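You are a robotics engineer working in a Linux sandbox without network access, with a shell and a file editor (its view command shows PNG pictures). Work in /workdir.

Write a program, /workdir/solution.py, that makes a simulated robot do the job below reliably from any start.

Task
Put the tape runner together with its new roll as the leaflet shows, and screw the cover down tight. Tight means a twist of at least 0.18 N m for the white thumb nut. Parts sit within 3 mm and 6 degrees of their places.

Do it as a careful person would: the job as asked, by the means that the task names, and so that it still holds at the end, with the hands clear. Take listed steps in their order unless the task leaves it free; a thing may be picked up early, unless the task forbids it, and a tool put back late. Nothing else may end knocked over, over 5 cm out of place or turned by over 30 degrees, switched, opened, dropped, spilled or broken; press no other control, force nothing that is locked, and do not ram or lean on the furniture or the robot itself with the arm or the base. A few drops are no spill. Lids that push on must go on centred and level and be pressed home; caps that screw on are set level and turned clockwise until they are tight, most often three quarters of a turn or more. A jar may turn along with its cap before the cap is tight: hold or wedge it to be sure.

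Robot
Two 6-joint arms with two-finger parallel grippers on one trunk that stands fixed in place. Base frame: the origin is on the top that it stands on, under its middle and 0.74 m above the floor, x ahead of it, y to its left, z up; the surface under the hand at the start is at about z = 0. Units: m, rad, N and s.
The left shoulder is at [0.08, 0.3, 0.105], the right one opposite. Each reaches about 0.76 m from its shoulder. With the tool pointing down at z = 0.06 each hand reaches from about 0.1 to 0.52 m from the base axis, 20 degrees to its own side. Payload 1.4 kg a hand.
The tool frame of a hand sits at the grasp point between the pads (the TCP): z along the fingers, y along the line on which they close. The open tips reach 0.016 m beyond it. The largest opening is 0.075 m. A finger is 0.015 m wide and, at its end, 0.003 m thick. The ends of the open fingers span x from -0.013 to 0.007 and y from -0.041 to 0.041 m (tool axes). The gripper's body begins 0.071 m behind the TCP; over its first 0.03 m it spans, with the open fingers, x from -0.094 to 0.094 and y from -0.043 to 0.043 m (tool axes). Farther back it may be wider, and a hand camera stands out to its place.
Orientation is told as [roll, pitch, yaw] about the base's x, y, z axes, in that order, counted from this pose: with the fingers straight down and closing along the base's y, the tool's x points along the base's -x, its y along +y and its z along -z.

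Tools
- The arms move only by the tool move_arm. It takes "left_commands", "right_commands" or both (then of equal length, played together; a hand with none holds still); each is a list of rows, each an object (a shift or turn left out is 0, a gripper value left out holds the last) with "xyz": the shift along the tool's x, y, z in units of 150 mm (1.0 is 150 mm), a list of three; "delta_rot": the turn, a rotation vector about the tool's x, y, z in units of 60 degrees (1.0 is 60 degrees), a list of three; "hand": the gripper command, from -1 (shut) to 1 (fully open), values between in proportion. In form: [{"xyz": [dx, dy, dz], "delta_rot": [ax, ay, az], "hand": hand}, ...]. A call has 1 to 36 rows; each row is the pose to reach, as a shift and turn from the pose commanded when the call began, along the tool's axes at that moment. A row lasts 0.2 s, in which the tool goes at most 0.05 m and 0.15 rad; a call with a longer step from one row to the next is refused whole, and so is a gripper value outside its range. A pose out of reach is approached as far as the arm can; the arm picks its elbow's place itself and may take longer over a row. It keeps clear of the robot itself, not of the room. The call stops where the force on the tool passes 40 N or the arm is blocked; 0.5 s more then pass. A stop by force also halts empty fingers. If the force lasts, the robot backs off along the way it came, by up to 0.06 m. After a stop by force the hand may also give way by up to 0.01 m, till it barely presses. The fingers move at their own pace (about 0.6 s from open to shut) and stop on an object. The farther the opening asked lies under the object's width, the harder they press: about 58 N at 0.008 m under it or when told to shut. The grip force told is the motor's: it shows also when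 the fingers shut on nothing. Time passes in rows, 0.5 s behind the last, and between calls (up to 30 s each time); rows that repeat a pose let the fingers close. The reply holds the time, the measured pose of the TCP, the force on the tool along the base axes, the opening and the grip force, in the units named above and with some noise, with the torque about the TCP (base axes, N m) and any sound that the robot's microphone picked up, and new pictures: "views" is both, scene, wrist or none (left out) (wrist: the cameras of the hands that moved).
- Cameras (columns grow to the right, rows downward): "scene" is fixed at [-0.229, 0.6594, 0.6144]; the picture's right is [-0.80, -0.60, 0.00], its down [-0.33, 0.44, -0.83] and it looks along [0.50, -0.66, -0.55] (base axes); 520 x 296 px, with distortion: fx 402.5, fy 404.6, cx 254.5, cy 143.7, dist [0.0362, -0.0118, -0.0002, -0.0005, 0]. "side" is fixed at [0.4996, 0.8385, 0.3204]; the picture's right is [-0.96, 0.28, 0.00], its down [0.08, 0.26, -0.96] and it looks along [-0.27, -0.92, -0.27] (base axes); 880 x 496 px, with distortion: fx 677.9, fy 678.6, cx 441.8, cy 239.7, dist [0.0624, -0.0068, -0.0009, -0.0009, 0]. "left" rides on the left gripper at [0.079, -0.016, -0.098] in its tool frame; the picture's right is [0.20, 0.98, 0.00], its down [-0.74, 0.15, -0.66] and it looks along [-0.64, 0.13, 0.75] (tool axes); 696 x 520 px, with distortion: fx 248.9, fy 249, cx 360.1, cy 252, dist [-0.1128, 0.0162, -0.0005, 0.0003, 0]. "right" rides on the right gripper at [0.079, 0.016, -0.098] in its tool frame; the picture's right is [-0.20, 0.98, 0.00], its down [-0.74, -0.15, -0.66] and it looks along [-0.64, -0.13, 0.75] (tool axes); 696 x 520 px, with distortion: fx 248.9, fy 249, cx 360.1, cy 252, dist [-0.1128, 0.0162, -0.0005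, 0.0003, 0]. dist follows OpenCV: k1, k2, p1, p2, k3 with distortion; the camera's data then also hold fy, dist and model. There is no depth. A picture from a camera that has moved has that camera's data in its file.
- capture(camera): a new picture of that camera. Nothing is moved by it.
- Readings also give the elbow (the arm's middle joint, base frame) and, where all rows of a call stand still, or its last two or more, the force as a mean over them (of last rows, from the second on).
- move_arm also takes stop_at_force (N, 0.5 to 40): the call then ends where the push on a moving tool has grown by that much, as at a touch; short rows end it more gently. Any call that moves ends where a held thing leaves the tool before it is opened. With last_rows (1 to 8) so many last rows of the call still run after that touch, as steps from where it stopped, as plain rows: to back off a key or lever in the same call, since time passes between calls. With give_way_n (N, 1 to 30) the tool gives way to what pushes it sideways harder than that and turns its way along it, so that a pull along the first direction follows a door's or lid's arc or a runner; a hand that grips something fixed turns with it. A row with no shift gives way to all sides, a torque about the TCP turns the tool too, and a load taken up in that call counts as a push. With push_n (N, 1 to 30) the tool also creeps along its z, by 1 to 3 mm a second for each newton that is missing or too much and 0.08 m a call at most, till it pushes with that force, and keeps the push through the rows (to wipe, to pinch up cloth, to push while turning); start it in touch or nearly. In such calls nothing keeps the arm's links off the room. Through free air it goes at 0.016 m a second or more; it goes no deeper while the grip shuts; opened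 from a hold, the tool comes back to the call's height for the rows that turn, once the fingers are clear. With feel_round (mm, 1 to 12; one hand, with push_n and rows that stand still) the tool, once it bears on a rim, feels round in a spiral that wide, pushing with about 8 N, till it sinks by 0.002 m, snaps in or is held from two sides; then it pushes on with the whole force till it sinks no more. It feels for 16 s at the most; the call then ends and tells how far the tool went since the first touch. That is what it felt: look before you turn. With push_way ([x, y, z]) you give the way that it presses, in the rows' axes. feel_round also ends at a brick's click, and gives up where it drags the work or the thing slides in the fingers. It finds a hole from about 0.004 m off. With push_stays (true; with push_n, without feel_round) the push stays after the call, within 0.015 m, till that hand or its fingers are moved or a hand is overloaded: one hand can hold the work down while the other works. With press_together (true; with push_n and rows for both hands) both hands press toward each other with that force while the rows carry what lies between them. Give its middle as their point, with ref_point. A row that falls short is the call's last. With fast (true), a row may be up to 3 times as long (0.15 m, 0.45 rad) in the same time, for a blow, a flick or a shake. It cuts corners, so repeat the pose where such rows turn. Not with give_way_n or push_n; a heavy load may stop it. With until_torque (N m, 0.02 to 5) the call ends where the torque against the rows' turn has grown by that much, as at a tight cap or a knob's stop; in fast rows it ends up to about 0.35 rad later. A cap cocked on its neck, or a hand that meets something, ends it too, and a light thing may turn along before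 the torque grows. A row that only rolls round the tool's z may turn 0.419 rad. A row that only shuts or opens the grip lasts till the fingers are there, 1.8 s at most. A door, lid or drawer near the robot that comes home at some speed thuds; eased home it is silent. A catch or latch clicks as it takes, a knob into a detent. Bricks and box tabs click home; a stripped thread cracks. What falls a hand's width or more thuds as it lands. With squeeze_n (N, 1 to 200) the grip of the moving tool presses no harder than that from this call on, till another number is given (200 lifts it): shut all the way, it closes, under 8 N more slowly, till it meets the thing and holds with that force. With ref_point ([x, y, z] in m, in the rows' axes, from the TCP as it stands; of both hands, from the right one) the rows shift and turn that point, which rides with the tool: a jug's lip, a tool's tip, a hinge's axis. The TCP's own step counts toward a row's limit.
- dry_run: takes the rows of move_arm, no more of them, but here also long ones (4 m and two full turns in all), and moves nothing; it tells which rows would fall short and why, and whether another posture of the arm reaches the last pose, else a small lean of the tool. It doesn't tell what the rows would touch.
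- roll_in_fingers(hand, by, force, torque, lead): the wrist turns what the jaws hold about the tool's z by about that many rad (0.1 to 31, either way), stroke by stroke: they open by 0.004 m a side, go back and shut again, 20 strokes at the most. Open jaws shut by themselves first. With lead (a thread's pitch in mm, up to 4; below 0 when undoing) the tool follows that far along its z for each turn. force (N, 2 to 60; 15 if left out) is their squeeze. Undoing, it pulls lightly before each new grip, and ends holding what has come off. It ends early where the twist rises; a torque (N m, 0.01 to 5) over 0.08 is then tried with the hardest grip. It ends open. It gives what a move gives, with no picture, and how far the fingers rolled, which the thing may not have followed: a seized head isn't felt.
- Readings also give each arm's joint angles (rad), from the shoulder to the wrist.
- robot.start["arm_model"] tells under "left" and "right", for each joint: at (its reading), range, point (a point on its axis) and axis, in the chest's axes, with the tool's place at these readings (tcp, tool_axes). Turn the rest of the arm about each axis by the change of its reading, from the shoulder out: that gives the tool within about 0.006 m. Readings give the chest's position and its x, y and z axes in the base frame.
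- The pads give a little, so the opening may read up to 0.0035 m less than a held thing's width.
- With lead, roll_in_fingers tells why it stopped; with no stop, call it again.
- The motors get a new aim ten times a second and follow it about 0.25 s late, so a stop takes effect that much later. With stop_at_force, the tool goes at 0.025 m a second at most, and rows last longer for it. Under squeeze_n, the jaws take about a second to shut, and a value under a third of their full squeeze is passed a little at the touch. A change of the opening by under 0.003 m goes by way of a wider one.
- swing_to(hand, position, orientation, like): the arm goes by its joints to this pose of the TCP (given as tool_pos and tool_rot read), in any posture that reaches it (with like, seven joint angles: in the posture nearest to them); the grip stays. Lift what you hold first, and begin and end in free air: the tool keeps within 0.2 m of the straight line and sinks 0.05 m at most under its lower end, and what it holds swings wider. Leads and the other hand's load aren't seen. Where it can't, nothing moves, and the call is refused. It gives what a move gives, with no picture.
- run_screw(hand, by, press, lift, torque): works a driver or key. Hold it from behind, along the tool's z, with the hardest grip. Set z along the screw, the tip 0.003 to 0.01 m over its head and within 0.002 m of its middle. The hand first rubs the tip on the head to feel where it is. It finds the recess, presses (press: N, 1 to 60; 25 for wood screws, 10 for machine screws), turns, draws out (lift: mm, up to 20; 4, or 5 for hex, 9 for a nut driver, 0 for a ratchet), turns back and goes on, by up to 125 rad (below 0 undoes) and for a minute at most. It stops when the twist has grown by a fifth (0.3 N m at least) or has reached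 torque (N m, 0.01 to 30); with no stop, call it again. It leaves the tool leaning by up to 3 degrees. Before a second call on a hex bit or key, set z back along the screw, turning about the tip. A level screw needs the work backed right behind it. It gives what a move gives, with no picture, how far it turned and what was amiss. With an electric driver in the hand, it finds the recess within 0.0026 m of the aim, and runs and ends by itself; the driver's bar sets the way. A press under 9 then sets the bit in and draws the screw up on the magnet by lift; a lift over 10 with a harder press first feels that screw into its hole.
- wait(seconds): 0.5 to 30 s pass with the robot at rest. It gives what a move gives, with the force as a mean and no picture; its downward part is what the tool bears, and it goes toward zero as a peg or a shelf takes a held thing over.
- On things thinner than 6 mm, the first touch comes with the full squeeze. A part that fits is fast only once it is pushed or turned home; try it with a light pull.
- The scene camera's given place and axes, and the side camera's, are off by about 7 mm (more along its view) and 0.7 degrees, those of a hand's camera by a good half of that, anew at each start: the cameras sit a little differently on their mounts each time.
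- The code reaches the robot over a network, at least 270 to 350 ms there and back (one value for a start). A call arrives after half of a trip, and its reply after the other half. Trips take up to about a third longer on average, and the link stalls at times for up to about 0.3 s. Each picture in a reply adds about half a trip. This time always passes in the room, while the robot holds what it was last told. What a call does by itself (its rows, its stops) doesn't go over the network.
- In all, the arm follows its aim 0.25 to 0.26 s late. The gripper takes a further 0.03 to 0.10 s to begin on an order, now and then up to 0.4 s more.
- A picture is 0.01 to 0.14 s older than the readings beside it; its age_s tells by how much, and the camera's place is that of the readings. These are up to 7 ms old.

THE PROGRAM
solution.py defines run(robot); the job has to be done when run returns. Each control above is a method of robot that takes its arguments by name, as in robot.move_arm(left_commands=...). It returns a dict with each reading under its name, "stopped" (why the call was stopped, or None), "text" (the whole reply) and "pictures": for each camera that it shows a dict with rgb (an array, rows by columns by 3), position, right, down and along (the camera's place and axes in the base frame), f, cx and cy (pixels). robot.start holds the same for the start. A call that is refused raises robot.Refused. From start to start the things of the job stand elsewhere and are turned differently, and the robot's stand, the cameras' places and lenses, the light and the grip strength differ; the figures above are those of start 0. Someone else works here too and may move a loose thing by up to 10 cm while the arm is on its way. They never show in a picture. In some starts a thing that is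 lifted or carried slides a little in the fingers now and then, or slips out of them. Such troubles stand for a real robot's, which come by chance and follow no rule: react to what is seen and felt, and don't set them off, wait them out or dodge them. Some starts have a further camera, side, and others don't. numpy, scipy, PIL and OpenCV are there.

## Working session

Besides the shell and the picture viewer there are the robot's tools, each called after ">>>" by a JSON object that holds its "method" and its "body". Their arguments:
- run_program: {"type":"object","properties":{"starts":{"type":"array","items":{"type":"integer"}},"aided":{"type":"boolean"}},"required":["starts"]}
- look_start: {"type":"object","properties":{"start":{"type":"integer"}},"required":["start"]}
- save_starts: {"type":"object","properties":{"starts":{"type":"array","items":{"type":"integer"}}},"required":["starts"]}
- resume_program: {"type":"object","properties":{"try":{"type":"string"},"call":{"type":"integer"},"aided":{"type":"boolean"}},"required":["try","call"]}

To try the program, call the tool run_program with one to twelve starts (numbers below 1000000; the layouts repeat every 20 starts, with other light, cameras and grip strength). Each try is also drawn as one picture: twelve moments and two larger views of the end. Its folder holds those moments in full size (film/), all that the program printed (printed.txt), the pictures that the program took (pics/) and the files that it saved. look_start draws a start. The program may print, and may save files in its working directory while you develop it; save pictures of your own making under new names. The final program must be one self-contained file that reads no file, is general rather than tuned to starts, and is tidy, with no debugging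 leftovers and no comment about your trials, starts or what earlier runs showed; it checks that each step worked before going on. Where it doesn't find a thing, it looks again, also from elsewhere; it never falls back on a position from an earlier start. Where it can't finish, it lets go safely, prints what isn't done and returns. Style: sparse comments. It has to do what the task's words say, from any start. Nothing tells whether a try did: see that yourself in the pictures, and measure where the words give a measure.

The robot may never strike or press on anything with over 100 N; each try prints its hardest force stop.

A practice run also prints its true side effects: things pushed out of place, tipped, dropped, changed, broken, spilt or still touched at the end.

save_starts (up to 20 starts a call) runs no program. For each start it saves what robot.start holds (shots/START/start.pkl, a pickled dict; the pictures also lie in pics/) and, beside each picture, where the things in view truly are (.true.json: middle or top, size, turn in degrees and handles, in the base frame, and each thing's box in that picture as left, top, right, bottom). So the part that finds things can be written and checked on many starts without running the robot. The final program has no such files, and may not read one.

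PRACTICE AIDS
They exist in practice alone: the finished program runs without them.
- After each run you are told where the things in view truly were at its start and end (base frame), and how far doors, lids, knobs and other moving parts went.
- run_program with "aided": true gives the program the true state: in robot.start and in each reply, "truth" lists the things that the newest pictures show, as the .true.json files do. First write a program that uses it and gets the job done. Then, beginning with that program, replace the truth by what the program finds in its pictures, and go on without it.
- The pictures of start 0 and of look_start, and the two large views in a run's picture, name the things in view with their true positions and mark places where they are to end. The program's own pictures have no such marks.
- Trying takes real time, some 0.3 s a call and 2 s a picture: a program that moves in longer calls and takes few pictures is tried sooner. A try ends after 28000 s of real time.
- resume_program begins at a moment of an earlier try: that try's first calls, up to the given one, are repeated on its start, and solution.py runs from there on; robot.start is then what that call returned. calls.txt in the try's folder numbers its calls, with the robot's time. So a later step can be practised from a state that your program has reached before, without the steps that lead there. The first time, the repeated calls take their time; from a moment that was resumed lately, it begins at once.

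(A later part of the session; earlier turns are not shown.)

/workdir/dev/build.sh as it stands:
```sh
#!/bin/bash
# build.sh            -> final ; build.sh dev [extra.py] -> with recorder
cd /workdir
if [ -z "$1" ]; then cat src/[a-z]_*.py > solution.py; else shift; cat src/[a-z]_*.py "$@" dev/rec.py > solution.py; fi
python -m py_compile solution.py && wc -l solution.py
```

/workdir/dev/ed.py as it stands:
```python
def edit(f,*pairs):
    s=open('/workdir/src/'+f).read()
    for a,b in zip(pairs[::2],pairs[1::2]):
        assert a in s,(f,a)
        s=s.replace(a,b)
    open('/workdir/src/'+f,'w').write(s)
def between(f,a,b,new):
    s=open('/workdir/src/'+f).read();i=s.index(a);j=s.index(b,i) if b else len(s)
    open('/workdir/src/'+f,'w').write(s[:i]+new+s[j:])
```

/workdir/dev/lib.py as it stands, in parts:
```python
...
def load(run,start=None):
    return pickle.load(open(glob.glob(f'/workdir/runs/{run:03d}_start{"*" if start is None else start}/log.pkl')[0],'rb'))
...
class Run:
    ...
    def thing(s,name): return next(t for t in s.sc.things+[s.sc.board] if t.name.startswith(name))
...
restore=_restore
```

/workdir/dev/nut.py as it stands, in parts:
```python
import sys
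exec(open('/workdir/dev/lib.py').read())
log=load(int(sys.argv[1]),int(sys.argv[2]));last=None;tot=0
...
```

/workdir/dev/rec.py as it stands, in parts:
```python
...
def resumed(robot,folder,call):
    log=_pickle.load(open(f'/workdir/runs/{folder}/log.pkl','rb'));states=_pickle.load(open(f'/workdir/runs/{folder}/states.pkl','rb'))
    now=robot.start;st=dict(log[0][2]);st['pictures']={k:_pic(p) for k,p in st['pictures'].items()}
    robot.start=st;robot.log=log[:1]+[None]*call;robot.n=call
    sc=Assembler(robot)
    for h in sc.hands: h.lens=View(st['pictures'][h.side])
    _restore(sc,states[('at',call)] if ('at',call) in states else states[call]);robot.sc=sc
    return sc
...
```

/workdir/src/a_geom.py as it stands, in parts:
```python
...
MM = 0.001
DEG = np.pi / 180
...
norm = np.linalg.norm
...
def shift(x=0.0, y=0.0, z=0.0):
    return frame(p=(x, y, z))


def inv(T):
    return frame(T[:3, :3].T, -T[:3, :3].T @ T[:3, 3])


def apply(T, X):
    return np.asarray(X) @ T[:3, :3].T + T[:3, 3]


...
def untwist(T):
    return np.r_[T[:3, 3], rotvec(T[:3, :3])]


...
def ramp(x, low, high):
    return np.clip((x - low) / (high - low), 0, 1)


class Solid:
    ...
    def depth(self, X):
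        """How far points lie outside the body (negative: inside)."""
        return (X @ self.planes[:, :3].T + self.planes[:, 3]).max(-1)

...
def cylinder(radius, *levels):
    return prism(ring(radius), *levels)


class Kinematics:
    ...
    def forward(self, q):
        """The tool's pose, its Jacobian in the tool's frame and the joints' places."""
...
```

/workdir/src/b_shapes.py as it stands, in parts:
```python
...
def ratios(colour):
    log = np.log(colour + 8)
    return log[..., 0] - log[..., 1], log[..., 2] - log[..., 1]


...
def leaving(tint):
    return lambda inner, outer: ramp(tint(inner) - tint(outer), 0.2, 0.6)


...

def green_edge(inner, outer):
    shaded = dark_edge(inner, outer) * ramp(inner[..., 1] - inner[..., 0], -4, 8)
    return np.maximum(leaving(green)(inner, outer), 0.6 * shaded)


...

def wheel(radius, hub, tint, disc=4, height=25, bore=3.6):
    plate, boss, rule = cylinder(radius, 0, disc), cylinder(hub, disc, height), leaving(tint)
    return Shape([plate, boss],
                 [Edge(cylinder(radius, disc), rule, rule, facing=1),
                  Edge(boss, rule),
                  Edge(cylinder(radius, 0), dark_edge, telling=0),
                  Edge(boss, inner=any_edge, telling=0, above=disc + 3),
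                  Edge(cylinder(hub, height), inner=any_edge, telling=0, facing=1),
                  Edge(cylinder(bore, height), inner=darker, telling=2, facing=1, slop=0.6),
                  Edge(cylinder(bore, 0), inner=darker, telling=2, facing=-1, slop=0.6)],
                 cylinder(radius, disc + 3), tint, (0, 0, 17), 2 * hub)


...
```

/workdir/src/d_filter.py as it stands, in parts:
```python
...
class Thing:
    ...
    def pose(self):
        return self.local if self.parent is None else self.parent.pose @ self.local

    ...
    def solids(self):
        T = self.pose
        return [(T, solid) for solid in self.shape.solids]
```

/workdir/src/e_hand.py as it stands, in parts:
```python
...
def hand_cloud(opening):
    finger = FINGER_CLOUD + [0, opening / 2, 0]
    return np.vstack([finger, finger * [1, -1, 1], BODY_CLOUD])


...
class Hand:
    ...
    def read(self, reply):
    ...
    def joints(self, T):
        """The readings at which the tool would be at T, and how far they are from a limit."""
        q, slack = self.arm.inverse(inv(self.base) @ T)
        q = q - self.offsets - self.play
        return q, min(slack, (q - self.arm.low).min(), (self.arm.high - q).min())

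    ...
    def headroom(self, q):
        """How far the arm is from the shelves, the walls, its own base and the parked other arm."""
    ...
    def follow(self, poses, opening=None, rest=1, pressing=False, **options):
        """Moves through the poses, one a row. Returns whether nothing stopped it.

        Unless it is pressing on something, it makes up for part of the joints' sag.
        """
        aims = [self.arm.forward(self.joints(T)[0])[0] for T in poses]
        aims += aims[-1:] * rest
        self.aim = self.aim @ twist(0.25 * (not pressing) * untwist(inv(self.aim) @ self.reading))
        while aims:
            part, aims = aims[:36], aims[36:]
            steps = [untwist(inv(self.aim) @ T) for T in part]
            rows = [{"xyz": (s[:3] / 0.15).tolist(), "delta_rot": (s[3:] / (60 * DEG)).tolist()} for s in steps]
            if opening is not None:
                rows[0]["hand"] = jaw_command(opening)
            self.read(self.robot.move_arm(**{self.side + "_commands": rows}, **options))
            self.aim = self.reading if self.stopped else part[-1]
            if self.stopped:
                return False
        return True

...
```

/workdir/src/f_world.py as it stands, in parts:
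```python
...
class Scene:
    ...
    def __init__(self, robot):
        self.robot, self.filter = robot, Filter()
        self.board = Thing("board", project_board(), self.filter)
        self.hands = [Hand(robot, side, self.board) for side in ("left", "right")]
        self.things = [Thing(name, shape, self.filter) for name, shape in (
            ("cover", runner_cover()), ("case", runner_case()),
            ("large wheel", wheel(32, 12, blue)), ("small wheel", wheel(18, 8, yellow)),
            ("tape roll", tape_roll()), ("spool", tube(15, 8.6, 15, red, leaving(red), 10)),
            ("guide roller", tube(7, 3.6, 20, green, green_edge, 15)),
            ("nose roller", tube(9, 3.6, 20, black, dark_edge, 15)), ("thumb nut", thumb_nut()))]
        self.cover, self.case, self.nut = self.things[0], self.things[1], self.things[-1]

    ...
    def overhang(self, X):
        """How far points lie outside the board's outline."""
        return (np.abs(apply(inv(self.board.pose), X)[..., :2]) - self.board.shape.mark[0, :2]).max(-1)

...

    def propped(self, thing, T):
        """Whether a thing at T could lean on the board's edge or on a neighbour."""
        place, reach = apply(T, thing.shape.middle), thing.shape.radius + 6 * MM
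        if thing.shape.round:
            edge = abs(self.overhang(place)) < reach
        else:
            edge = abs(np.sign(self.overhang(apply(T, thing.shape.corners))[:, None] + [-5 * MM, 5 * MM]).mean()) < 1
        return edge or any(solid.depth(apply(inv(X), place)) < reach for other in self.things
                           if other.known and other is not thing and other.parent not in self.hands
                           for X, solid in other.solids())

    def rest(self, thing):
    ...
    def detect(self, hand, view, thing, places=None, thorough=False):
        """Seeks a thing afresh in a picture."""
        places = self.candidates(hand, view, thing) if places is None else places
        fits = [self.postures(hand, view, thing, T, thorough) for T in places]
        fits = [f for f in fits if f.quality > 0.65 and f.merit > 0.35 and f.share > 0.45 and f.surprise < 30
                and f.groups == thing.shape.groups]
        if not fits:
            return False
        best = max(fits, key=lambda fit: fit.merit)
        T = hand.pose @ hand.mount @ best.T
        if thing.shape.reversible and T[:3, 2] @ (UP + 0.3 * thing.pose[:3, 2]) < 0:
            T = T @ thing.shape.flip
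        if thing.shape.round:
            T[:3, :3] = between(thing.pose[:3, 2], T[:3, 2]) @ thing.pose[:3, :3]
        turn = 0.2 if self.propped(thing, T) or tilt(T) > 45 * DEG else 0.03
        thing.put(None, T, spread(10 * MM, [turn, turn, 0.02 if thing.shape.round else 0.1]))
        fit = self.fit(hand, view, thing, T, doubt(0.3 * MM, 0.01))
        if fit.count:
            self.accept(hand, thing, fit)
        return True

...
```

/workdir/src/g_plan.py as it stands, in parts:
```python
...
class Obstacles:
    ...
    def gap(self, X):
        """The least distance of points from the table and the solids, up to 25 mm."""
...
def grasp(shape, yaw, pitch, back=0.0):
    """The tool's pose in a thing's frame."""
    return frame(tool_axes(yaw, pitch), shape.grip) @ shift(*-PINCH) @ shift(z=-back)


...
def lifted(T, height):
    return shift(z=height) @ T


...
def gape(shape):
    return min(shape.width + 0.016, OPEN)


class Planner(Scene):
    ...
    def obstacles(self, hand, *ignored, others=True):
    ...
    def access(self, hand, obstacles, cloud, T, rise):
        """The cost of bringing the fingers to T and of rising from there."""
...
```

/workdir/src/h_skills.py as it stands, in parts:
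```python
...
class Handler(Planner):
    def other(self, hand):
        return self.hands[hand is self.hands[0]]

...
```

View /tmp/a.png

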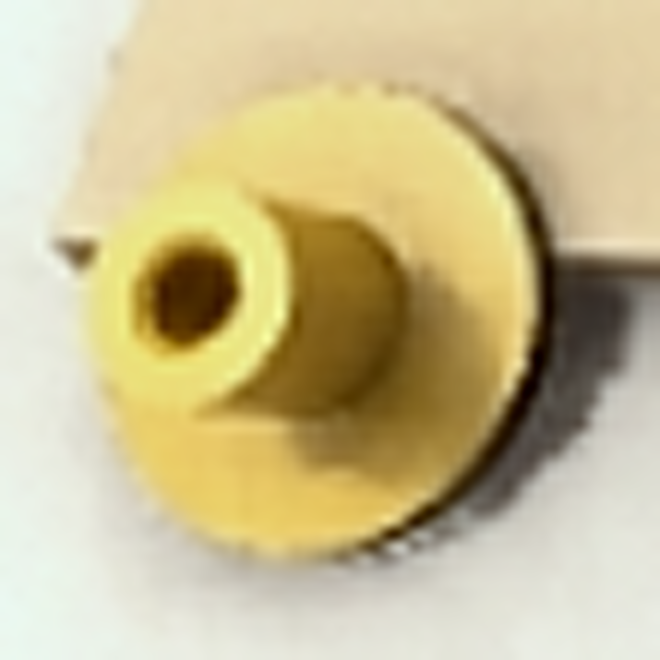

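```bash
cd /workdir/dev; export OMP_NUM_THREADS=1; cat > /tmp/e.py <<'E'
import sys;sys.path.insert(0,'/workdir/dev')
from ed import *
edit('a_geom.py' if 'def green_edge' in open('/workdir/src/a_geom.py').read() else 'b_shapes.py','def green_edge','''def yellow_edge(inner, outer):
    (red, blue), beyond = ratios(inner), ratios(outer)[1]
    glaring = ramp(blue, -0.32, -0.45) * ramp(beyond - blue, 0.08, 0.25) * ramp(np.abs(red), 0.3, 0.2)
    return np.maximum(leaving(yellow)(inner, outer), 0.6 * glaring)


def green_edge''')
edit('b_shapes.py','''def wheel(radius, hub, tint, disc=4, height=25, bore=3.6):
    plate, boss, rule = cylinder(radius, 0, disc), cylinder(hub, disc, height), leaving(tint)''','''def wheel(radius, hub, tint, rule, disc=4, height=25, bore=3.6):
    plate, boss = cylinder(radius, 0, disc), cylinder(hub, disc, height)''')
edit('f_world.py','wheel(32, 12, blue))','wheel(32, 12, blue, leaving(blue)))','wheel(18, 8, yellow))','wheel(18, 8, yellow, yellow_edge))',
'''    def propped(self''','''    def neighbour(self, thing, place):
        """How far a place is from the nearest other thing that is not in a hand."""
        return min([solid.depth(apply(inv(T), place)) for other in self.things
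                    if other.known and other is not thing and other.parent not in self.hands
                    for T, solid in other.solids()], default=1)

    def propped(self''',
'''        if thing.shape.round:
            edge = abs(self.overhang(place)) < reach
        else:
            edge = abs(np.sign(self.overhang(apply(T, thing.shape.corners))[:, None] + [-5 * MM, 5 * MM]).mean()) < 1
        return edge or any(solid.depth(apply(inv(X), place)) < reach for other in self.things
                           if other.known and other is not thing and other.parent not in self.hands
                           for X, solid in other.solids())
''','''        over = self.overhang(apply(T, thing.shape.corners))
        return over.min() < 6 * MM and over.max() > -6 * MM or self.neighbour(thing, place) < reach
''',
'''        fits = [f for f in fits if f.quality > 0.65 and f.merit > 0.35 and f.share > 0.45 and f.surprise < 30
                and f.groups == thing.shape.groups]
''','''        camera = hand.pose @ hand.mount
        fits = [f for f in fits if f.quality > 0.65 and f.merit > 0.35 and f.share > 0.45 and f.surprise < 30
                and f.groups == thing.shape.groups and not self.in_cover(thing, camera @ f.T)]
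''','T = hand.pose @ hand.mount @ best.T','T = camera @ best.T',
'''    def neighbour(''','''    def in_cover(self, thing, T):
        """The cover's dark mouth can pass for a roller."""
        place = apply(inv(self.cover.pose) @ T, thing.shape.middle)
        return thing.shape.reversible and self.cover.known and self.cover.shape.solids[0].depth(place) < 5 * MM

    def neighbour(''')
E
python /tmp/e.py; python t_survey.py 31;python t_survey.py 27; cd ..; dev/build.sh dev
```

```text
['large wheel', 'cover', 'thumb nut', 'tape roll', 'nose roller', 'case', 'guide roller']
['large wheel', 'cover', 'spool', 'tape roll', 'guide roller']
['large wheel', 'thumb nut', 'spool', 'tape roll', 'small wheel', 'nose roller', 'case', 'guide roller']
['cover', 'thumb nut', 'small wheel', 'nose roller', 'case']
['cover']
['tape roll', 'nose roller', 'thumb nut']
31 True 9s [0.3 3.4] cover 3,-0 t0/0r|case 2,-1 t0/0r|large 2,-1 t0/0r|small 4,0 t20/20|tape  1,-1 t0/0r|spool 4,-1 t0/0r|guide 1,-0 t0/0r|nose  4,-0 t90/90r|thumb 4,0 t0/0r|board 1,-0 t0/0r
['large wheel', 'cover', 'thumb nut', 'tape roll', 'case', 'guide roller']
['tape roll', 'large wheel', 'cover']
['large wheel', 'spool', 'tape roll', 'small wheel', 'case', 'guide roller']
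['cover', 'spool', 'small wheel', 'case', 'guide roller']
['cover', 'guide roller']
['case', 'nose roller', 'thumb nut']
27 True 14s [-0.7  1.9] cover 4,-1 t0/0r|case 1,-1 t0/0r|large 7,-0 t8/8|small 6,1 t19/18|tape  5,-1 t0/0r|spool 7,1 t22/22|guide 3,-0 t0/0r|nose  8,-0 t0/0r|thumb 5,0 t0/0r|board 1,-0 t0/0r
2130 solution.py
```

>>> {"method": "run_program", "body": {"starts": [41,44,47,54], "aided": true}}

```text
start 41: the program ran to its end; ended at 684 s after 365 calls; force stops 0; side effects: none; picture: runs/020_start41/film.png
truly, at the start (base frame, m): tape runner case middle [0.212, -0.035, 0.031], turned -84.0 degrees; large drive wheel middle [0.244, 0.287, 0.021], turned -77.0 degrees; small drive wheel middle [0.337, 0.302, 0.021], turned 70.0 degrees; new tape roll middle [0.485, 0.158, 0.016], turned 4.0 degrees; red winding spool middle [0.458, 0.324, 0.016], turned 146.0 degrees; black nose roller middle [0.382, 0.171, 0.018], turned -33.0 degrees; green guide roller middle [0.456, 0.109, 0.018], turned -79.0 degrees; tape runner cover middle [0.445, -0.021, 0.031], turned -90.0 degrees; white thumb nut middle [0.164, -0.171, 0.007], turned 165.0 degrees; runner project board middle [0.37, 0.09, 0.004], turned -90.0 degrees; leaflet middle [0.633, 0.11, 0.133], turned -91.0 degrees
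truly, at the end (base frame, m): tape runner case middle [0.284, -0.029, 0.033], turned -101.0 degrees; large drive wheel middle [0.277, -0.072, 0.026], turned 167.0 degrees; small drive wheel middle [0.286, -0.022, 0.026], turned 28.0 degrees; new tape roll middle [0.277, -0.072, 0.026], turned -67.0 degrees; red winding spool middle [0.286, -0.022, 0.026], turned 134.0 degrees; black nose roller middle [0.299, 0.051, 0.023], turned -104.0 degrees; green guide roller middle [0.298, 0.016, 0.023], turned -117.0 degrees; tape runner cover middle [0.284, -0.03, 0.035], turned -100.0 degrees; white thumb nut middle [0.277, -0.072, 0.051], turned 57.0 degrees; runner project board middle [0.37, 0.09, 0.004], turned -90.0 degrees
The thumb nut takes 0.31 N m more than in running down.
The tape runner is put together and its cover is screwed down tight.
calls 365 pics 100 cpu 45

start 44: the program ran to its end; ended at 737 s after 378 calls; force stops 0; side effects: none; picture: runs/020_start44/film.png
truly, at the start (base frame, m): tape runner case middle [0.266, 0.128, 0.033], turned -76.0 degrees; large drive wheel middle [0.28, 0.339, 0.021], turned -73.0 degrees; small drive wheel middle [0.243, 0.266, 0.021], turned 88.0 degrees; new tape roll middle [0.251, 0.445, 0.013], turned -77.0 degrees; red winding spool middle [0.372, 0.485, 0.008], turned 48.0 degrees; black nose roller middle [0.2, -0.034, 0.009], turned -100.0 degrees; green guide roller middle [0.429, 0.138, 0.018], turned -77.0 degrees; tape runner cover middle [0.446, 0.018, 0.031], turned -91.0 degrees; white thumb nut middle [0.22, 0.0, 0.012], turned -124.0 degrees; runner project board middle [0.372, 0.13, 0.004], turned -91.0 degrees; leaflet middle [0.639, 0.172, 0.133], turned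 -92.0 degrees
truly, at the end (base frame, m): tape runner case middle [0.258, 0.131, 0.033], turned -76.0 degrees; large drive wheel middle [0.268, 0.088, 0.026], turned -104.0 degrees; small drive wheel middle [0.256, 0.137, 0.026], turned 100.0 degrees; new tape roll middle [0.269, 0.088, 0.026], turned 148.0 degrees; red winding spool middle [0.257, 0.137, 0.026], turned -56.0 degrees; black nose roller middle [0.239, 0.21, 0.023], turned -82.0 degrees; green guide roller middle [0.252, 0.177, 0.023], turned -61.0 degrees; tape runner cover middle [0.258, 0.13, 0.035], turned -76.0 degrees; white thumb nut middle [0.268, 0.089, 0.051], turned -46.0 degrees; runner project board middle [0.371, 0.131, 0.004], turned -91.0 degrees; leaflet middle [0.639, 0.172, 0.133], turned -92.0 degrees
The thumb nut takes 0.36 N m more than in running down.
The tape runner is put together and its cover is screwed down tight.
calls 378 pics 106 cpu 54

start 47: the program ran to its end; ended at 315 s after 168 calls; force stops 0; side effects: none; picture: runs/020_start47/film.png
truly, at the start (base frame, m): tape runner case middle [0.282, 0.084, 0.033], turned 12.0 degrees; large drive wheel middle [0.402, 0.34, 0.017], turned -138.0 degrees; small drive wheel middle [0.22, 0.261, 0.017], turned -107.0 degrees; new tape roll middle [0.336, 0.232, 0.016], turned 131.0 degrees; red winding spool middle [0.251, 0.326, 0.012], turned -39.0 degrees; black nose roller middle [0.153, -0.316, 0.01], turned 166.0 degrees; green guide roller middle [0.366, -0.106, 0.018], turned -23.0 degrees; tape runner cover middle [0.466, -0.066, 0.031], turned 83.0 degrees; white thumb nut middle [0.251, -0.235, 0.015], turned -71.0 degrees; runner project board middle [0.37, 0.014,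 0.004], turned -91.0 degrees; leaflet middle [0.635, -0.01, 0.133], turned -90.0 degrees
truly, at the end (base frame, m): tape runner case middle [0.283, 0.019, 0.033], turned 78.0 degrees; large drive wheel middle [0.292, 0.061, 0.026], turned 62.0 degrees; small drive wheel middle [0.281, 0.012, 0.026], turned 137.0 degrees; new tape roll middle [0.292, 0.06, 0.026], turned 77.0 degrees; red winding spool middle [0.281, 0.013, 0.026], turned 179.0 degrees; black nose roller middle [0.153, -0.316, 0.01], turned 166.0 degrees; green guide roller middle [0.269, -0.026, 0.023], turned 26.0 degrees; tape runner cover middle [0.466, -0.066, 0.031], turned 83.0 degrees; white thumb nut middle [0.377, -0.248, 0.015], turned -114.0 degrees; runner project board middle [0.37, 0.014, 0.004], turned -91.0 degrees
Setback: there is no way to get on.
Setback: there is no way to get on.
Setback: there is no way to get on.
Setback: there is no way to get on.
Setback: there is no way to get on.
Setback: there is no way to get on.
Setback: there is no way to get on.
Not done: nose roller, cover, thumb nut, tightening the thumb nut
calls 168 pics 62 cpu 48

start 54: the program ran to its end; ended at 777 s after 416 calls; force stops 0; side effects: none; picture: runs/020_start54/film.png
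truly, at the start (base frame, m): tape runner case middle [0.238, -0.012, 0.033], turned 63.0 degrees; large drive wheel middle [0.438, 0.15, 0.021], turned -84.0 degrees; small drive wheel middle [0.289, 0.231, 0.021], turned -174.0 degrees; new tape roll middle [0.537, 0.332, 0.008], turned 28.0 degrees; red winding spool middle [0.494, 0.218, 0.016], turned -115.0 degrees; black nose roller middle [0.425, 0.065, 0.018], turned -70.0 degrees; green guide roller middle [0.531, -0.124, 0.007], turned -82.0 degrees; tape runner cover middle [0.445, -0.121, 0.031], turned -90.0 degrees; white thumb nut middle [0.262, -0.205, 0.015], turned -16.0 degrees; runner project board middle [0.37, -0.01, 0.004], turned -90.0 degrees; leaflet middle [0.643, 0.001, 0.133], turned -90.0 degrees
truly, at the end (base frame, m): tape runner case middle [0.281, -0.032, 0.033], turned -103.0 degrees; large drive wheel middle [0.271, -0.075, 0.026], turned -142.0 degrees; small drive wheel middle [0.282, -0.025, 0.026], turned 98.0 degrees; new tape roll middle [0.272, -0.075, 0.026], turned -62.0 degrees; red winding spool middle [0.283, -0.025, 0.026], turned 173.0 degrees; black nose roller middle [0.299, 0.047, 0.023], turned -127.0 degrees; green guide roller middle [0.296, 0.012, 0.023], turned -170.0 degrees; tape runner cover middle [0.28, -0.032, 0.035], turned -103.0 degrees; white thumb nut middle [0.271, -0.075, 0.051], turned -60.0 degrees; runner project board middle [0.37, -0.01, 0.004], turned -90.0 degrees
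Setback: the left hand was stopped: stopped in row 9 (left hand): the held thing left the tool; the commanded pose is now the measured one.
The case has slipped out.
The thumb nut takes 0.33 N m more than in running down.
The tape runner is put together and its cover is screwed down tight.
calls 416 pics 122 cpu 55
```

```bash
cd /workdir; for s in 41 44 47 54; do echo == $s; grep -v '^   [0-9]' runs/020_start$s/trace.txt | grep -v -E 'line_up| hold | release | present |step$' | cut -c1-130 | awk 'NR<75'; done
```

```text
== 41
#0 survey
#8 take_case
#8 take case .
   plan case cost1.3 right pitch -7->0 yaw 35->40 to [288. -63.   8.] 1.0s
#10 pick right case [49.  2. 29.]
#17 put_down right .
#23 take_part small wheel
#23 take small wheel . 0.0292
   plan small wheel cost1.1 left pitch -0->0 yaw 3->-18 to [283. -13.  13.] 0.6s
#26 pick left small wheel [-2. -0. 27.]
#32 fit_part left
#48 take_part large wheel
#48 take large wheel . 0.0513
   plan large wheel cost1.4 left pitch -8->-8 yaw 39->-57 to [291. -63.  14.] 0.5s
#50 pick left large wheel [-3. -2. 27.]
#55 fit_part left
#65 take_part spool
#65 take spool . 0.0290
   plan spool cost1.5 left pitch -0->-0 yaw -35->-25 to [283. -13.  18.] 0.6s
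#67 pick left spool [-2.  1. 20.]
#73 fit_part left
#85 take_part tape roll
#85 take tape roll . 0.0473
   plan tape roll cost1.7 left pitch -8->-8 yaw -4->-55 to [292. -63.  18.] 0.7s
#87 pick left tape roll [-4.  0. 20.]
#94 fit_part left
#110 take_part guide roller
#110 take guide roller . 0.0298
   plan guide roller cost1.4 left pitch -8->-8 yaw -27->-48 to [282.  26.  13.] 0.7s
#112 pick left guide roller [-3.  2. 25.]
#119 fit_part left
#133 take_part nose roller
#133 take nose roller . 0.0298
   plan nose roller cost1.0 left pitch -0->0 yaw -12->-62 to [271.  60.  13.] 0.6s
#135 pick left nose roller [-2.  0. 25.]
#142 fit_part left
#152 take_part cover
#152 take cover . 0.0330
   plan cover cost2.3 left pitch -24->-24 yaw -91->-80 to [292. -64.  14.] 0.0s
#154 pick left cover [72. -0. 50.]
#160 fit_part left
#178 take_part thumb nut
#178 take thumb nut . 0.0151
   plan thumb nut cost1.3 right pitch 0->-0 yaw 108->58 to [292. -64.  50.] 0.9s
#181 pick right thumb nut [ 1. -2. 20.]
#187 fit_part right
#197 tighten
#287 snug right [283. -68.  46.] . 0.0450
#316 snug right [282. -70.  45.] . 0.0400
#356 snug right [280. -74.  43.] . 0.0400
The thumb nut takes 0.31 N m more than in running down.
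#364 stand_clear
The tape runner is put together and its cover is screwed down tight.
== 44
#0 survey
#8 take_part small wheel
#8 take small wheel . 0.0292
   plan small wheel cost0.9 left pitch -0->0 yaw -50->-36 to [264. 133.  13.] 0.6s
#10 pick left small wheel [-2.  2. 27.]
#15 fit_part left
#27 take_part large wheel
#27 take large wheel . 0.0513
   plan large wheel cost1.0 left pitch -0->0 yaw -16->-47 to [275.  85.  14.] 0.5s
#29 pick left large wheel [-2.  1. 27.]
#34 fit_part left
#44 take_part spool
#44 take spool . 0.0290
   plan spool cost1.2 left pitch -0->-0 yaw 67->-24 to [263. 135.  18.] 0.7s
#46 pick left spool [-1. -2. 20.]
#53 fit_part left
#67 take_part tape roll
#67 take tape roll . 0.0473
   plan tape roll cost1.2 left pitch 12->-0 yaw 90->-47 to [274.  86.  18.] 0.6s
#69 pick left tape roll [-0. -2. 20.]
#74 fit_part left
#88 take_part guide roller
#88 take guide roller . 0.0298
   plan guide roller cost1.2 left pitch -0->0 yaw -66->-52 to [257. 175.  13.] 0.9s
#90 pick left guide roller [-1.  2. 25.]
#95 fit_part left
#105 take_part nose roller
#105 take nose roller . 0.0298
   plan nose roller none
   plan nose roller none
#105 take nose roller .
   plan nose roller cost11.0 right pitch 0->0 yaw 171->131 to [ 267. -133.   17.] 0.4s
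   plan nose roller none
#108 pick right nose roller [10. -2. 12.]
#114 fit_part right
#114 put_down right .
#120 take_part nose roller
#120 take nose roller . 0.0298
   plan nose roller none
   plan nose roller none
#120 take nose roller .
   plan nose roller cost3.1 right pitch 28->-36 yaw 131->21 to [ 281. -127.   12.] 0.3s
   plan nose roller cost2.9 right pitch 38->-36 yaw -49->24 to [ 282. -126.   10.] 0.3s
#122 pick right nose roller [ 9.  2. 19.]
#127 fit_part right
#127 put_down right .
#133 take_part nose roller
#133 take nose roller . 0.0298
   plan nose roller cost1.9 left pitch -24->-24 yaw -65->-67 to [246. 209.  13.] 0.9s
#136 pick left nose roller [-3.  6. 23.]
#141 fit_part left
#151 take_part cover
#151 take cover . 0.0330
   plan cover cost2.1 left pitch -16->-16 yaw -90->-76 to [276.  87.  14.] 0.0s
#153 pick left cover [71. -0. 51.]
#159 fit_part left
#173 take_part thumb nut
#173 take thumb nut . 0.0151
   plan thumb nut none
#173 take thumb nut .
   plan thumb nut cost3.4 left pitch 7->-36 yaw -170->-60 to [260. -99.   9.] 2.2s
#175 pick left thumb nut [10.  2. 18.]
#181 fit_part left
#181 put_down left .
#187 take_part thumb nut
#187 take thumb nut . 0.0151
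   plan thumb nut cost1.0 left pitch -8->-8 yaw -66->-37 to [277.  88.  50.] 0.9s
#189 pick left thumb nut [-2.  4. 20.]
#194 fit_part left
#204 tighten
#309 snug left [275.  93.  45.] . 0.0400
#339 snug left [273.  93.  45.] . 0.0400
#369 snug left [270.  93.  44.] . 0.0450
The thumb nut takes 0.36 N m more than in running down.
== 47
#0 survey
#8 take_case
#8 take case .
   plan case cost1.2 left pitch -0->0 yaw -91->-25 to [288.  63.   8.] 0.7s
#10 pick left case [50. -2. 29.]
#16 put_down left .
#22 take_part small wheel
#22 take small wheel . 0.0292
   plan small wheel cost1.7 left pitch -12->0 yaw 46->-70 to [279.  11.  13.] 0.4s
#24 pick left small wheel [-2. -2. 27.]
#29 fit_part left
#41 take_part large wheel
#41 take large wheel . 0.0513
   plan large wheel cost1.4 left pitch 7->0 yaw 100->-59 to [287.  60.  13.] 0.7s
#43 pick left large wheel [ 0. -2. 27.]
#49 fit_part left
#63 take_part spool
#63 take spool . 0.0290
   plan spool cost1.4 left pitch 21->0 yaw 89->-70 to [278.   9.  17.] 0.9s
#65 pick left spool [-0. -2. 20.]
#72 fit_part left
#88 take_part tape roll
#88 take tape roll . 0.0473
   plan tape roll cost1.2 left pitch 0->-0 yaw -15->-69 to [286.  60.  17.] 0.5s
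#90 pick left tape roll [-2.  1. 20.]
#96 fit_part left
#114 take_part guide roller
#114 take guide roller . 0.0298
   plan guide roller cost1.1 right pitch 0->-0 yaw 40->60 to [267. -28.  13.] 0.9s
   plan guide roller cost0.8 right pitch 0->2 yaw 37->87 to [266. -29.  13.] 1.0s
#119 pick right guide roller [-2. -2. 25.]
#125 fit_part right
#139 take_part nose roller
#139 take nose roller . 0.0298
   plan nose roller none
#139 take nose roller .
   plan nose roller none
#139 clear . . nose roller
#139 take thumb nut .
   plan thumb nut cost1.4 right pitch 0->0 yaw 70->25 to [ 385. -250.    8.] 0.6s
#141 pick right thumb nut [-1. -2. 20.]
#147 put_down right .
#153 take_part nose roller
#153 take nose roller . 0.0298
   plan nose roller none
#153 take nose roller .
   plan nose roller none
#153 clear . . nose roller
Setback: there is no way to get on.
#153 recover
#155 take_part nose roller
#155 take nose roller . 0.0298
   plan nose roller none
#155 take nose roller .
   plan nose roller none
#155 clear . . nose roller
Setback: there is no way to get on.
#155 recover
#157 take_part nose roller
#157 take nose roller . 0.0298
   plan nose roller none
#157 take nose roller .
   plan nose roller none
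#157 clear . . nose roller
Setback: there is no way to get on.
#157 recover
#159 take_part nose roller
#159 take nose roller . 0.0298
   plan nose roller none
#159 take nose roller .
   plan nose roller none
#159 clear . . nose roller
Setback: there is no way to get on.
#159 recover
== 54
#0 survey
#8 take_case
#8 take case .
   plan case cost1.3 left pitch -0->0 yaw 3->-140 to [273. -63.   8.] 0.8s
#10 pick left case [52. -2. 29.]
#17 put_down left .
Setback: the left hand was stopped: stopped in row 9 (left hand): the held thing left the tool; the commanded pose is now the meas
#18 recover
The case has slipped out.
#24 take_case
#24 take case .
   plan case cost1.2 left pitch -0->0 yaw 8->-120 to [317. -38.   8.] 0.8s
#26 pick left case [52. -2. 29.]
#32 put_down left .
#38 take_part small wheel
#38 take small wheel . 0.0292
   plan small wheel cost1.0 left pitch -0->0 yaw 8->-57 to [264. -12.  13.] 0.5s
#40 pick left small wheel [-2. -0. 27.]
#45 fit_part left
#59 take_part large wheel
#59 take large wheel . 0.0513
   plan large wheel cost1.3 left pitch -8->-8 yaw -21->-56 to [272. -62.  13.] 0.7s
#61 pick left large wheel [-4.  1. 27.]
#66 fit_part left
#76 take_part spool
#76 take spool . 0.0290
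   plan spool cost1.5 left pitch -8->-8 yaw -10->-59 to [263. -12.  17.] 0.8s
#78 pick left spool [-4.  1. 20.]
#84 fit_part left
#94 take_part tape roll
#94 take tape roll . 0.0473
   plan tape roll none
#94 take tape roll .
   plan tape roll cost3.1 left pitch -32->-32 yaw 10->10 to [410. 350.   0.] 0.5s
#96 pick left tape roll [-8. -1. 19.]
#103 fit_part left
#103 put_down left .
#109 take_part tape roll
#109 take tape roll . 0.0473
   plan tape roll cost1.7 left pitch -16->-16 yaw 8->-57 to [272. -61.  18.] 0.5s
#111 pick left tape roll [-6. -1. 21.]
#117 fit_part left
#135 take_part guide roller
#135 take guide roller . 0.0298
   plan guide roller none
   plan guide roller none
#135 take guide roller .
   plan guide roller cost13.1 right pitch -16->-15 yaw 9->53 to [254. 142.  15.] 0.1s
   plan guide roller none
#138 pick right guide roller [-13.  -2.   9.]
#145 fit_part right
#145 put_down right .
#151 take_part guide roller
#151 take guide roller . 0.0298
   plan guide roller none
   plan guide roller none
#151 take guide roller .
   plan guide roller cost3.6 right pitch 38->-36 yaw -82->9 to [ 382. -275.   10.] 0.3s
   plan guide roller cost11.0 right pitch -0->-0 yaw 98->-85 to [ 359. -265.   15.] 0.3s
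#153 pick right guide roller [-11.  -2.  20.]
#158 fit_part right
#158 put_down right .
#164 take_part guide roller
#164 take guide roller . 0.0298
   plan guide roller cost1.0 right pitch -0->0 yaw 26->7 to [263.  29.  13.] 0.7s
#166 pick right guide roller [-2. -1. 25.]
#171 fit_part right
#183 take_part nose roller
#183 take nose roller . 0.0298
   plan nose roller cost1.2 left pitch -8->-8 yaw -27->-62 to [252.  62.  13.] 0.9s
#186 pick left nose roller [-3.  2. 25.]
#192 fit_part left
#206 take_part cover
#206 take cover . 0.0330
```

View /workdir/runs/020_start47/film.png

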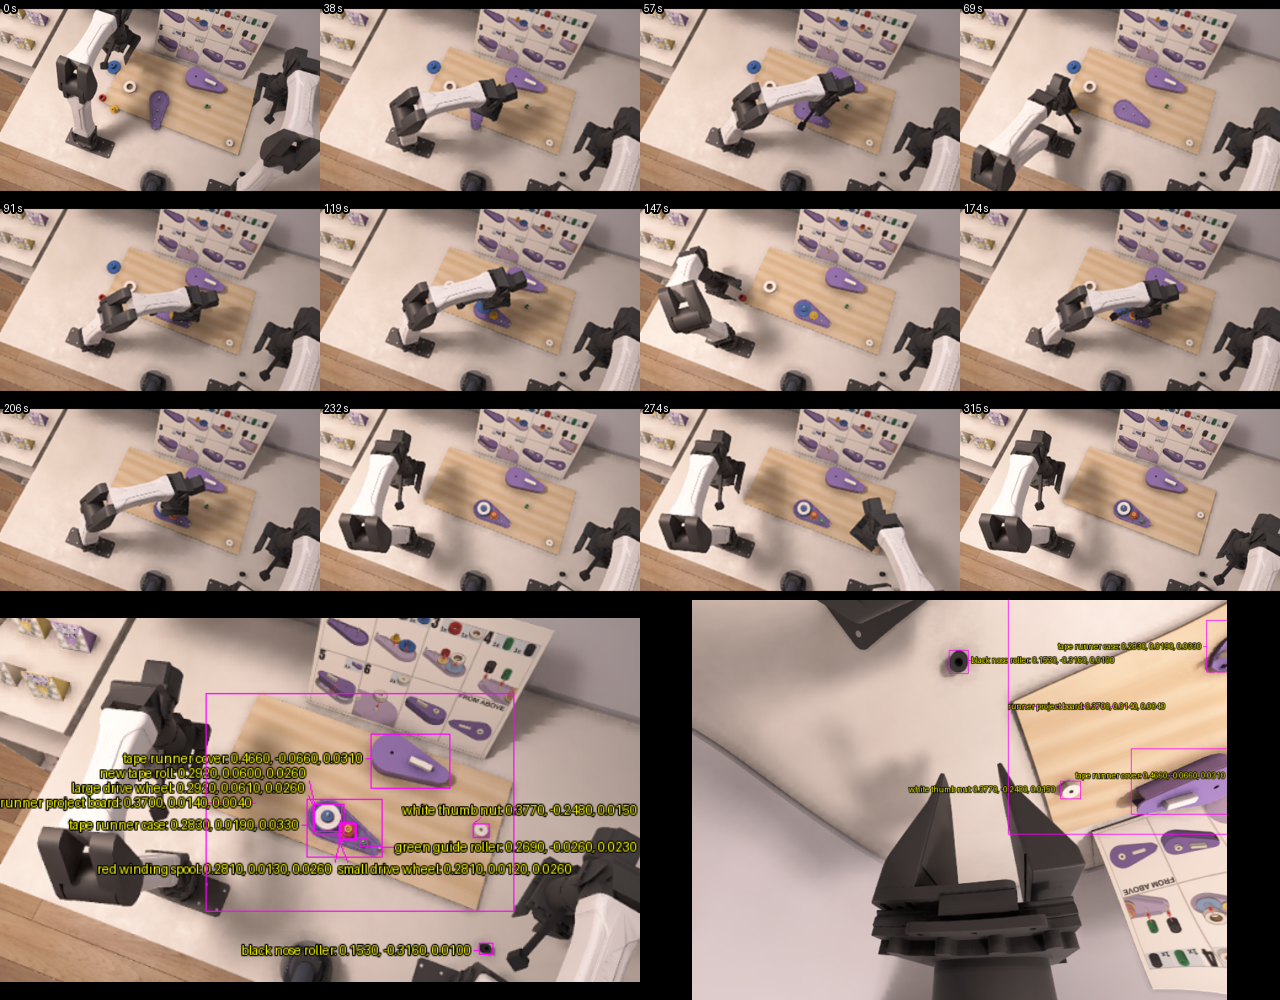

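```bash
cd /workdir; sed -n '/^#10 pick/,/^#38 /p' runs/020_start54/trace.txt | cut -c1-200; export OMP_NUM_THREADS=1; cat > /tmp/c.py <<'E'
import sys;sys.path.insert(0,'/workdir/dev')
from lib import *
np.set_printoptions(precision=2,suppress=True,linewidth=200)
R=Run(20,47);sc=R.sc;restore(sc,R.states[('at',153)])
t=R.thing('nose');h=sc.hands[1];print(t.middle,h.arm.low/DEG,h.arm.high/DEG)
ob=sc.obstacles(h,t,others=False);cl=hand_cloud(gape(t.shape))
for p in (-8,0,8,16,24,32):
    row=[]
    for y in range(-90,91,15):
        T=shift(*t.pose[:3,3])@grasp(t.shape,y*DEG,p*DEG);q,s=h.joints(T)
        row.append(f'{s:.2f}/{h.headroom(q)*1000:.0f}/{ob.gap(apply(T,cl))*1000:.0f}/{sc.access(h,ob,cl,T,.025):.1f}')
    print(p,*row)
E
python /tmp/c.py
```

```text
#10 pick left case [52. -2. 29.]
   11 mv l n2 at [229. -22.  57.] short [-0.7  1.  -1.5] [ 0.2  0.1 -0. ] F[-1.   2.7 -0.8] T0.00 w21.8   
   12 see case True q0.76 sc0.45 sh0.87 su4 d[ 0.2  0.4 -0.3] [-0.  0.  0.] tilt0.2r 
   13 mv l n2 at [228. -20.  39.] short [ 0.1 -0.4 -2.2] [0.2 0.1 0.1] F[-0.2  0.6  0.7] T-0.01 w21.8   
   14 see case True q0.85 sc0.54 sh0.84 su4 d[ 0.1  0.4 -0.2] [-0.  0.  0.] tilt0.1r 
   15 mv l n1 at [229. -21.  39.] short [-0.3 -0.1 -1.6] [0.2 0.1 0.1] F[-0.4  1.   0.5] T-0.04 w21.8   
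   16 mv l n1 at [229. -21.  38.] short [-0.1 -0.2 -0.6] [0.  0.1 0.1] F[ 0.1 -0.1  0.9] T0.00 w21.8   
   17 grip (0,) -> 4.8 F[-0.8  0.   2.8] 
#17 hold left case
#17 step
#17 put_down left .
   18 mv l n23 at [233.  -5.  53.] short [59.1 13.  -3.2] [  0.2  -0.3 -98.7] F[ 0.7 -1.2 -0.1] T0.00 w0.0 stopped in row 9 (left hand): the held thing left the tool; the commanded pose is now the mea
Setback: the left hand was stopped: stopped in row 9 (left hand): the held thing left the tool; the commanded pose is now the measured one.
#18 recover
   19 grip (0,) -> 0.0 F[ 0.2 -0.6  1.1] 
The case has slipped out.
#19 release left .
   20 grip (0.016,) -> 16.1 F[-0.2 -1.1  0.2] 
   21 mv l n6 at [233.  -5.  99.] short [ 0.7 -0.   1.2] [-0.1 -0.   0. ] F[ 0.2  0.2 -0.9] T-0.02 w16.1   
   22 mv r n1 at [ 219. -345.  140.] short [ 0.1 -0.6  0.6] [-0.  -0.1 -0.1] F[ 0.  -0.5  0.6] T0.01 w75.1   
#22 step
   23 mv l n6 at [260.   5. 138.] short [-0.8 -1.5  2.7] [-0.3 -0.  -0.6] F[ 1.7 -1.4  0.8] T0.05 w16.1   
   24 detect case [232. -13.  33.] tilt0.4
#24 take_case
#24 take case .
   plan case cost1.2 left pitch -0->0 yaw 8->-120 to [317. -38.   8.] 0.8s
   25 mv l n10 at [226. -23.  80.] short [ 0.1  2.6 -2.3] [0.6 0.  0. ] F[-1.1  1.3  0.3] T-0.03 w21.9   
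   26 see case True q0.85 sc0.56 sh0.90 su2 d[0.2 0.3 0.1] [-0.2  0.3  0.1] tilt0.1r 
#26 pick left case [52. -2. 29.]
   27 mv l n3 at [226. -20.  57.] short [ 0.7 -0.1 -1.9] [ 0.3  0.1 -0.1] F[0.5 0.5 1.6] T0.01 w21.9   
   28 see case True q0.80 sc0.52 sh0.87 su1 d[ 0.1  0.2 -0.1] [-0. -0.  0.] tilt0.1r 
   29 mv l n2 at [226. -20.  38.] short [ 0.3  0.3 -0.8] [-0.1 -0.2 -0.2] F[-0.8  2.6  0.2] T0.01 w21.9   
   30 see case True q0.89 sc0.60 sh0.83 su0 d[ 0.   0.1 -0.1] [-0. -0.  0.] tilt0.1r 
   31 mv l n1 at [226. -21.  38.] short [-0.2  0.7 -0.9] [ 0.  -0.1 -0.1] F[-0.1 -0.1  1.1] T0.02 w21.9   
   32 grip (0,) -> 4.6 F[-0.2 -0.4  1.2] 
#32 hold left case
#32 step
#32 put_down left .
   33 mv l n26 at [264. -11.  49.] short [ 1.6 -0.8  0.3] [-0.2 -0.  -0.3] F[ 0.2 -0.1  0.2] T-0.01 w4.6   
   34 see case True q0.92 sc0.67 sh0.78 su1 d[-0.3 -0.  -0.3] [-0.1 -0.1  0. ] tilt0.2 
   35 mv l n4 at [265. -11.  38.] short [ 0.5 -0.3 -2. ] [-0.2  0.  -0.2] F[0.  0.2 1.8] T-0.02 w4.6   
#35 release left .
   36 grip (0.016,) -> 15.7 F[-0.7  0.2  1.3] 
   37 mv l n4 at [266. -11.  76.] short [-1.  -0.1  2.3] [-0.1  0.   0. ] F[ 0.2 -1.2 -1.4] T-0.01 w15.7   
   38 see case True q0.98 sc0.71 sh0.87 su0 d[1.  0.3 0.3] [-0.2  0.  -0.1] tilt0.1r 
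#38 step
[ 0.16 -0.33  0.01] [-148.  -88.    2.  -88.    2. -118.] [173. 118. 175.  88. 178. 118.]
-8 0.31/-47/1/inf 0.34/-46/-4/inf 0.36/-44/-18/inf 0.37/-40/-37/inf 0.37/-45/-50/inf 0.37/-59/-47/inf 0.37/-54/-40/inf 0.37/-37/-39/inf 0.36/-42/-20/inf 0.36/-45/-4/inf 0.33/-47/0/inf 0.29/-46/6/inf 0.25/-51/2/inf
0 0.34/-43/3/inf 0.37/-39/-1/inf 0.40/-33/-18/inf 0.41/-34/-39/inf 0.42/-52/-48/inf 0.42/-66/-48/inf 0.42/-61/-40/inf 0.41/-44/-40/inf 0.40/-30/-19/inf 0.39/-36/-2/inf 0.36/-41/3/inf 0.32/-44/6/inf 0.28/-48/2/inf
8 0.36/-37/6/inf 0.39/-30/-1/inf 0.40/-22/-18/inf 0.41/-39/-35/inf 0.42/-56/-35/inf 0.42/-69/-35/inf 0.42/-64/-34/inf 0.42/-48/-35/inf 0.41/-31/-20/inf 0.40/-26/-2/inf 0.38/-33/6/inf 0.35/-40/6/inf 0.31/-46/1/inf
16 0.38/-30/8/inf 0.39/-20/-1/inf 0.40/-27/-19/inf 0.40/-41/-24/inf 0.40/-55/-24/inf 0.40/-63/-22/inf 0.40/-60/-23/inf 0.40/-49/-24/inf 0.40/-35/-20/inf 0.40/-21/-2/inf 0.39/-25/8/inf 0.37/-34/6/inf 0.34/-43/1/inf
24 0.38/-26/8/inf 0.38/-18/-1/inf 0.38/-29/-14/inf 0.38/-40/-14/inf 0.37/-48/-10/inf 0.37/-53/-6/inf 0.37/-52/-7/inf 0.37/-45/-14/inf 0.38/-35/-14/inf 0.38/-24/-2/inf 0.38/-22/8/inf 0.38/-29/6/inf 0.36/-39/1/inf
32 0.38/-25/8/inf 0.37/-21/-1/inf 0.35/-28/-4/inf 0.34/-35/-3/inf 0.33/-39/6/inf 0.33/-42/9/inf 0.33/-41/9/inf 0.34/-37/-2/inf 0.35/-32/-4/inf 0.36/-25/-2/inf 0.37/-20/7/inf 0.38/-28/9/inf 0.38/-32/2/inf
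```

```bash
cd /workdir; cat dev/x6.py | head -20; cat > dev/x8.py <<'E'


def run(robot):
    sc=resumed(robot,'020_start47',153)
    h=sc.hands[1];t=sc.things[7]
    for p in (-8,0,16,32):
        for y in range(-105,106,15):
            T=shift(*t.pose[:3,3])@grasp(t.shape,y*DEG,p*DEG);q,s=h.joints(T)
            rows=[]
            for X in (lifted(T,.1),lifted(T,.05),T):
                st=untwist(inv(h.aim)@h.arm.forward(h.joints(X)[0])[0])
                rows.append({"xyz": (st[:3] / 0.15).tolist(), "delta_rot": (st[3:] / (60 * DEG)).tolist(),'hand':0})
            r=robot._r.dry_run(right_commands=rows)
            print('#',p,y,f'{s:.2f} {h.headroom(q)*1000:.0f}',r['text'][:420].replace('\n',' '))
    print('#',{k:v for k,v in r.items() if k!='text'})
E
dev/build.sh dev dev/x8.py; python - <<'E'
import json,numpy as np
for s in range(20):
    T=json.load(open(f'/workdir/shots/{s}/pics/000_scene.true.json'))['things']
    o=[]
    for t in T:
        if 'centre' in t and 'board' not in t['name'] and 'leaf' not in t['name']:
            c=np.array(t['centre'][:2]);r=min(np.linalg.norm(c-(.06,y)) for y in(-.3,.3));o.append((round(r,3),t['name'].split()[-2][:5],tuple(c.round(3).tolist()),t['tilt']))
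    print(s,len(o),sorted(o)[:2])
E
```

```text
def tr(r):
    return [(t['name'][-5:],t['centre'],t['yaw'],t['tilt']) for t in r.get('truth',[]) if 'nut' in t['name'] or 'cover' in t['name']]
def run(robot):
    sc=resumed(robot,'017_start0',269)
    h=sc.hands[1];nut=sc.nut;h.aim=h.reading
    hi=120*DEG;span=150*DEG
    def at(y): return frame(p=nut.pose[:3,3])@grasp(nut.shape,y,0,1.5*MM)
    def sweep(a,b,dz=0): return [lifted(at(y),dz) for y in np.linspace(a,b,int(abs(a-b)/0.13)+2)[1:]]
    for k in range(7):
        h.follow(sweep(heading(-h.pose[:2,0]),hi))
        sc.look(h,nut,sc.cover)
        h.settle(at(hi),1.0*MM,3)
        h.grip(0);sc.hold(h,nut)
        REC.states[('at',REC.n)]=_dump(sc)
        for j in range(5):
            a=heading(-h.pose[:2,0])
            h.follow(sweep(a,hi-span*(j+1)/5,-7*MM),until_torque=0.5,rest=3)
            r=h.reply;print('  stroke',k,'turned',round((a-heading(-h.pose[:2,0]))/DEG),r['right_torque'],r['right_gripper_force'],r.get('sound'),tr(r),[l for l in r['text'].split('\n') if not l.startswith(('left','right','chest','t:'))])
            if h.stopped: break
        h.follow([at(heading(-h.pose[:2,0]))])
2145 solution.py
0 9 [(np.float64(0.15), 'tape', (0.21, 0.296), 0), (np.float64(0.152), 'guide', (0.16, -0.185), 0)]
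1 9 [(np.float64(0.166), 'thumb', (0.164, -0.171), 0), (np.float64(0.184), 'drive', (0.244, 0.287), 0)]
2 9 [(np.float64(0.172), 'tape', (0.199, 0.199), 10), (np.float64(0.174), 'nose', (0.234, -0.303), 0)]
3 9 [(np.float64(0.193), 'runne', (0.217, 0.188), 0), (np.float64(0.25), 'thumb', (0.286, -0.193), 0)]
4 9 [(np.float64(0.186), 'drive', (0.243, 0.266), 0), (np.float64(0.223), 'drive', (0.28, 0.339), 0)]
5 9 [(np.float64(0.148), 'nose', (0.174, -0.205), 0), (np.float64(0.154), 'drive', (0.209, 0.26), 0)]
6 9 [(np.float64(0.194), 'tape', (0.244, 0.239), 0), (np.float64(0.259), 'runne', (0.315, -0.347), 0)]
7 9 [(np.float64(0.094), 'nose', (0.153, -0.316), 0), (np.float64(0.165), 'drive', (0.22, 0.261), 18)]
8 9 [(np.float64(0.2), 'thumb', (0.182, -0.142), 0), (np.float64(0.208), 'windi', (0.229, 0.178), 0)]
9 9 [(np.float64(0.182), 'tape', (0.242, 0.289), 0), (np.float64(0.182), 'thumb', (0.223, -0.218), 38)]
10 9 [(np.float64(0.187), 'drive', (0.247, 0.305), 0), (np.float64(0.257), 'nose', (0.3, -0.208), 0)]
11 9 [(np.float64(0.193), 'drive', (0.216, 0.413), 20), (np.float64(0.221), 'runne', (0.237, 0.167), 0)]
12 9 [(np.float64(0.171), 'guide', (0.231, -0.302), 0), (np.float64(0.213), 'nose', (0.265, -0.359), 0)]
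13 9 [(np.float64(0.187), 'drive', (0.214, 0.194), 0), (np.float64(0.187), 'guide', (0.162, -0.143), 0)]
14 9 [(np.float64(0.223), 'thumb', (0.262, -0.205), 0), (np.float64(0.239), 'drive', (0.289, 0.231), 0)]
15 9 [(np.float64(0.125), 'thumb', (0.174, -0.249), 38), (np.float64(0.193), 'nose', (0.164, -0.138), 90)]
16 9 [(np.float64(0.155), 'drive', (0.214, 0.279), 11), (np.float64(0.182), 'nose', (0.241, -0.315), 0)]
17 9 [(np.float64(0.177), 'nose', (0.234, -0.267), 0), (np.float64(0.186), 'drive', (0.168, 0.149), 15)]
18 9 [(np.float64(0.27), 'drive', (0.248, -0.106), 0), (np.float64(0.288), 'drive', (0.347, 0.329), 0)]
19 9 [(np.float64(0.15), 'guide', (0.142, 0.174), 0), (np.float64(0.218), 'nose', (0.274, 0.26), 0)]
```

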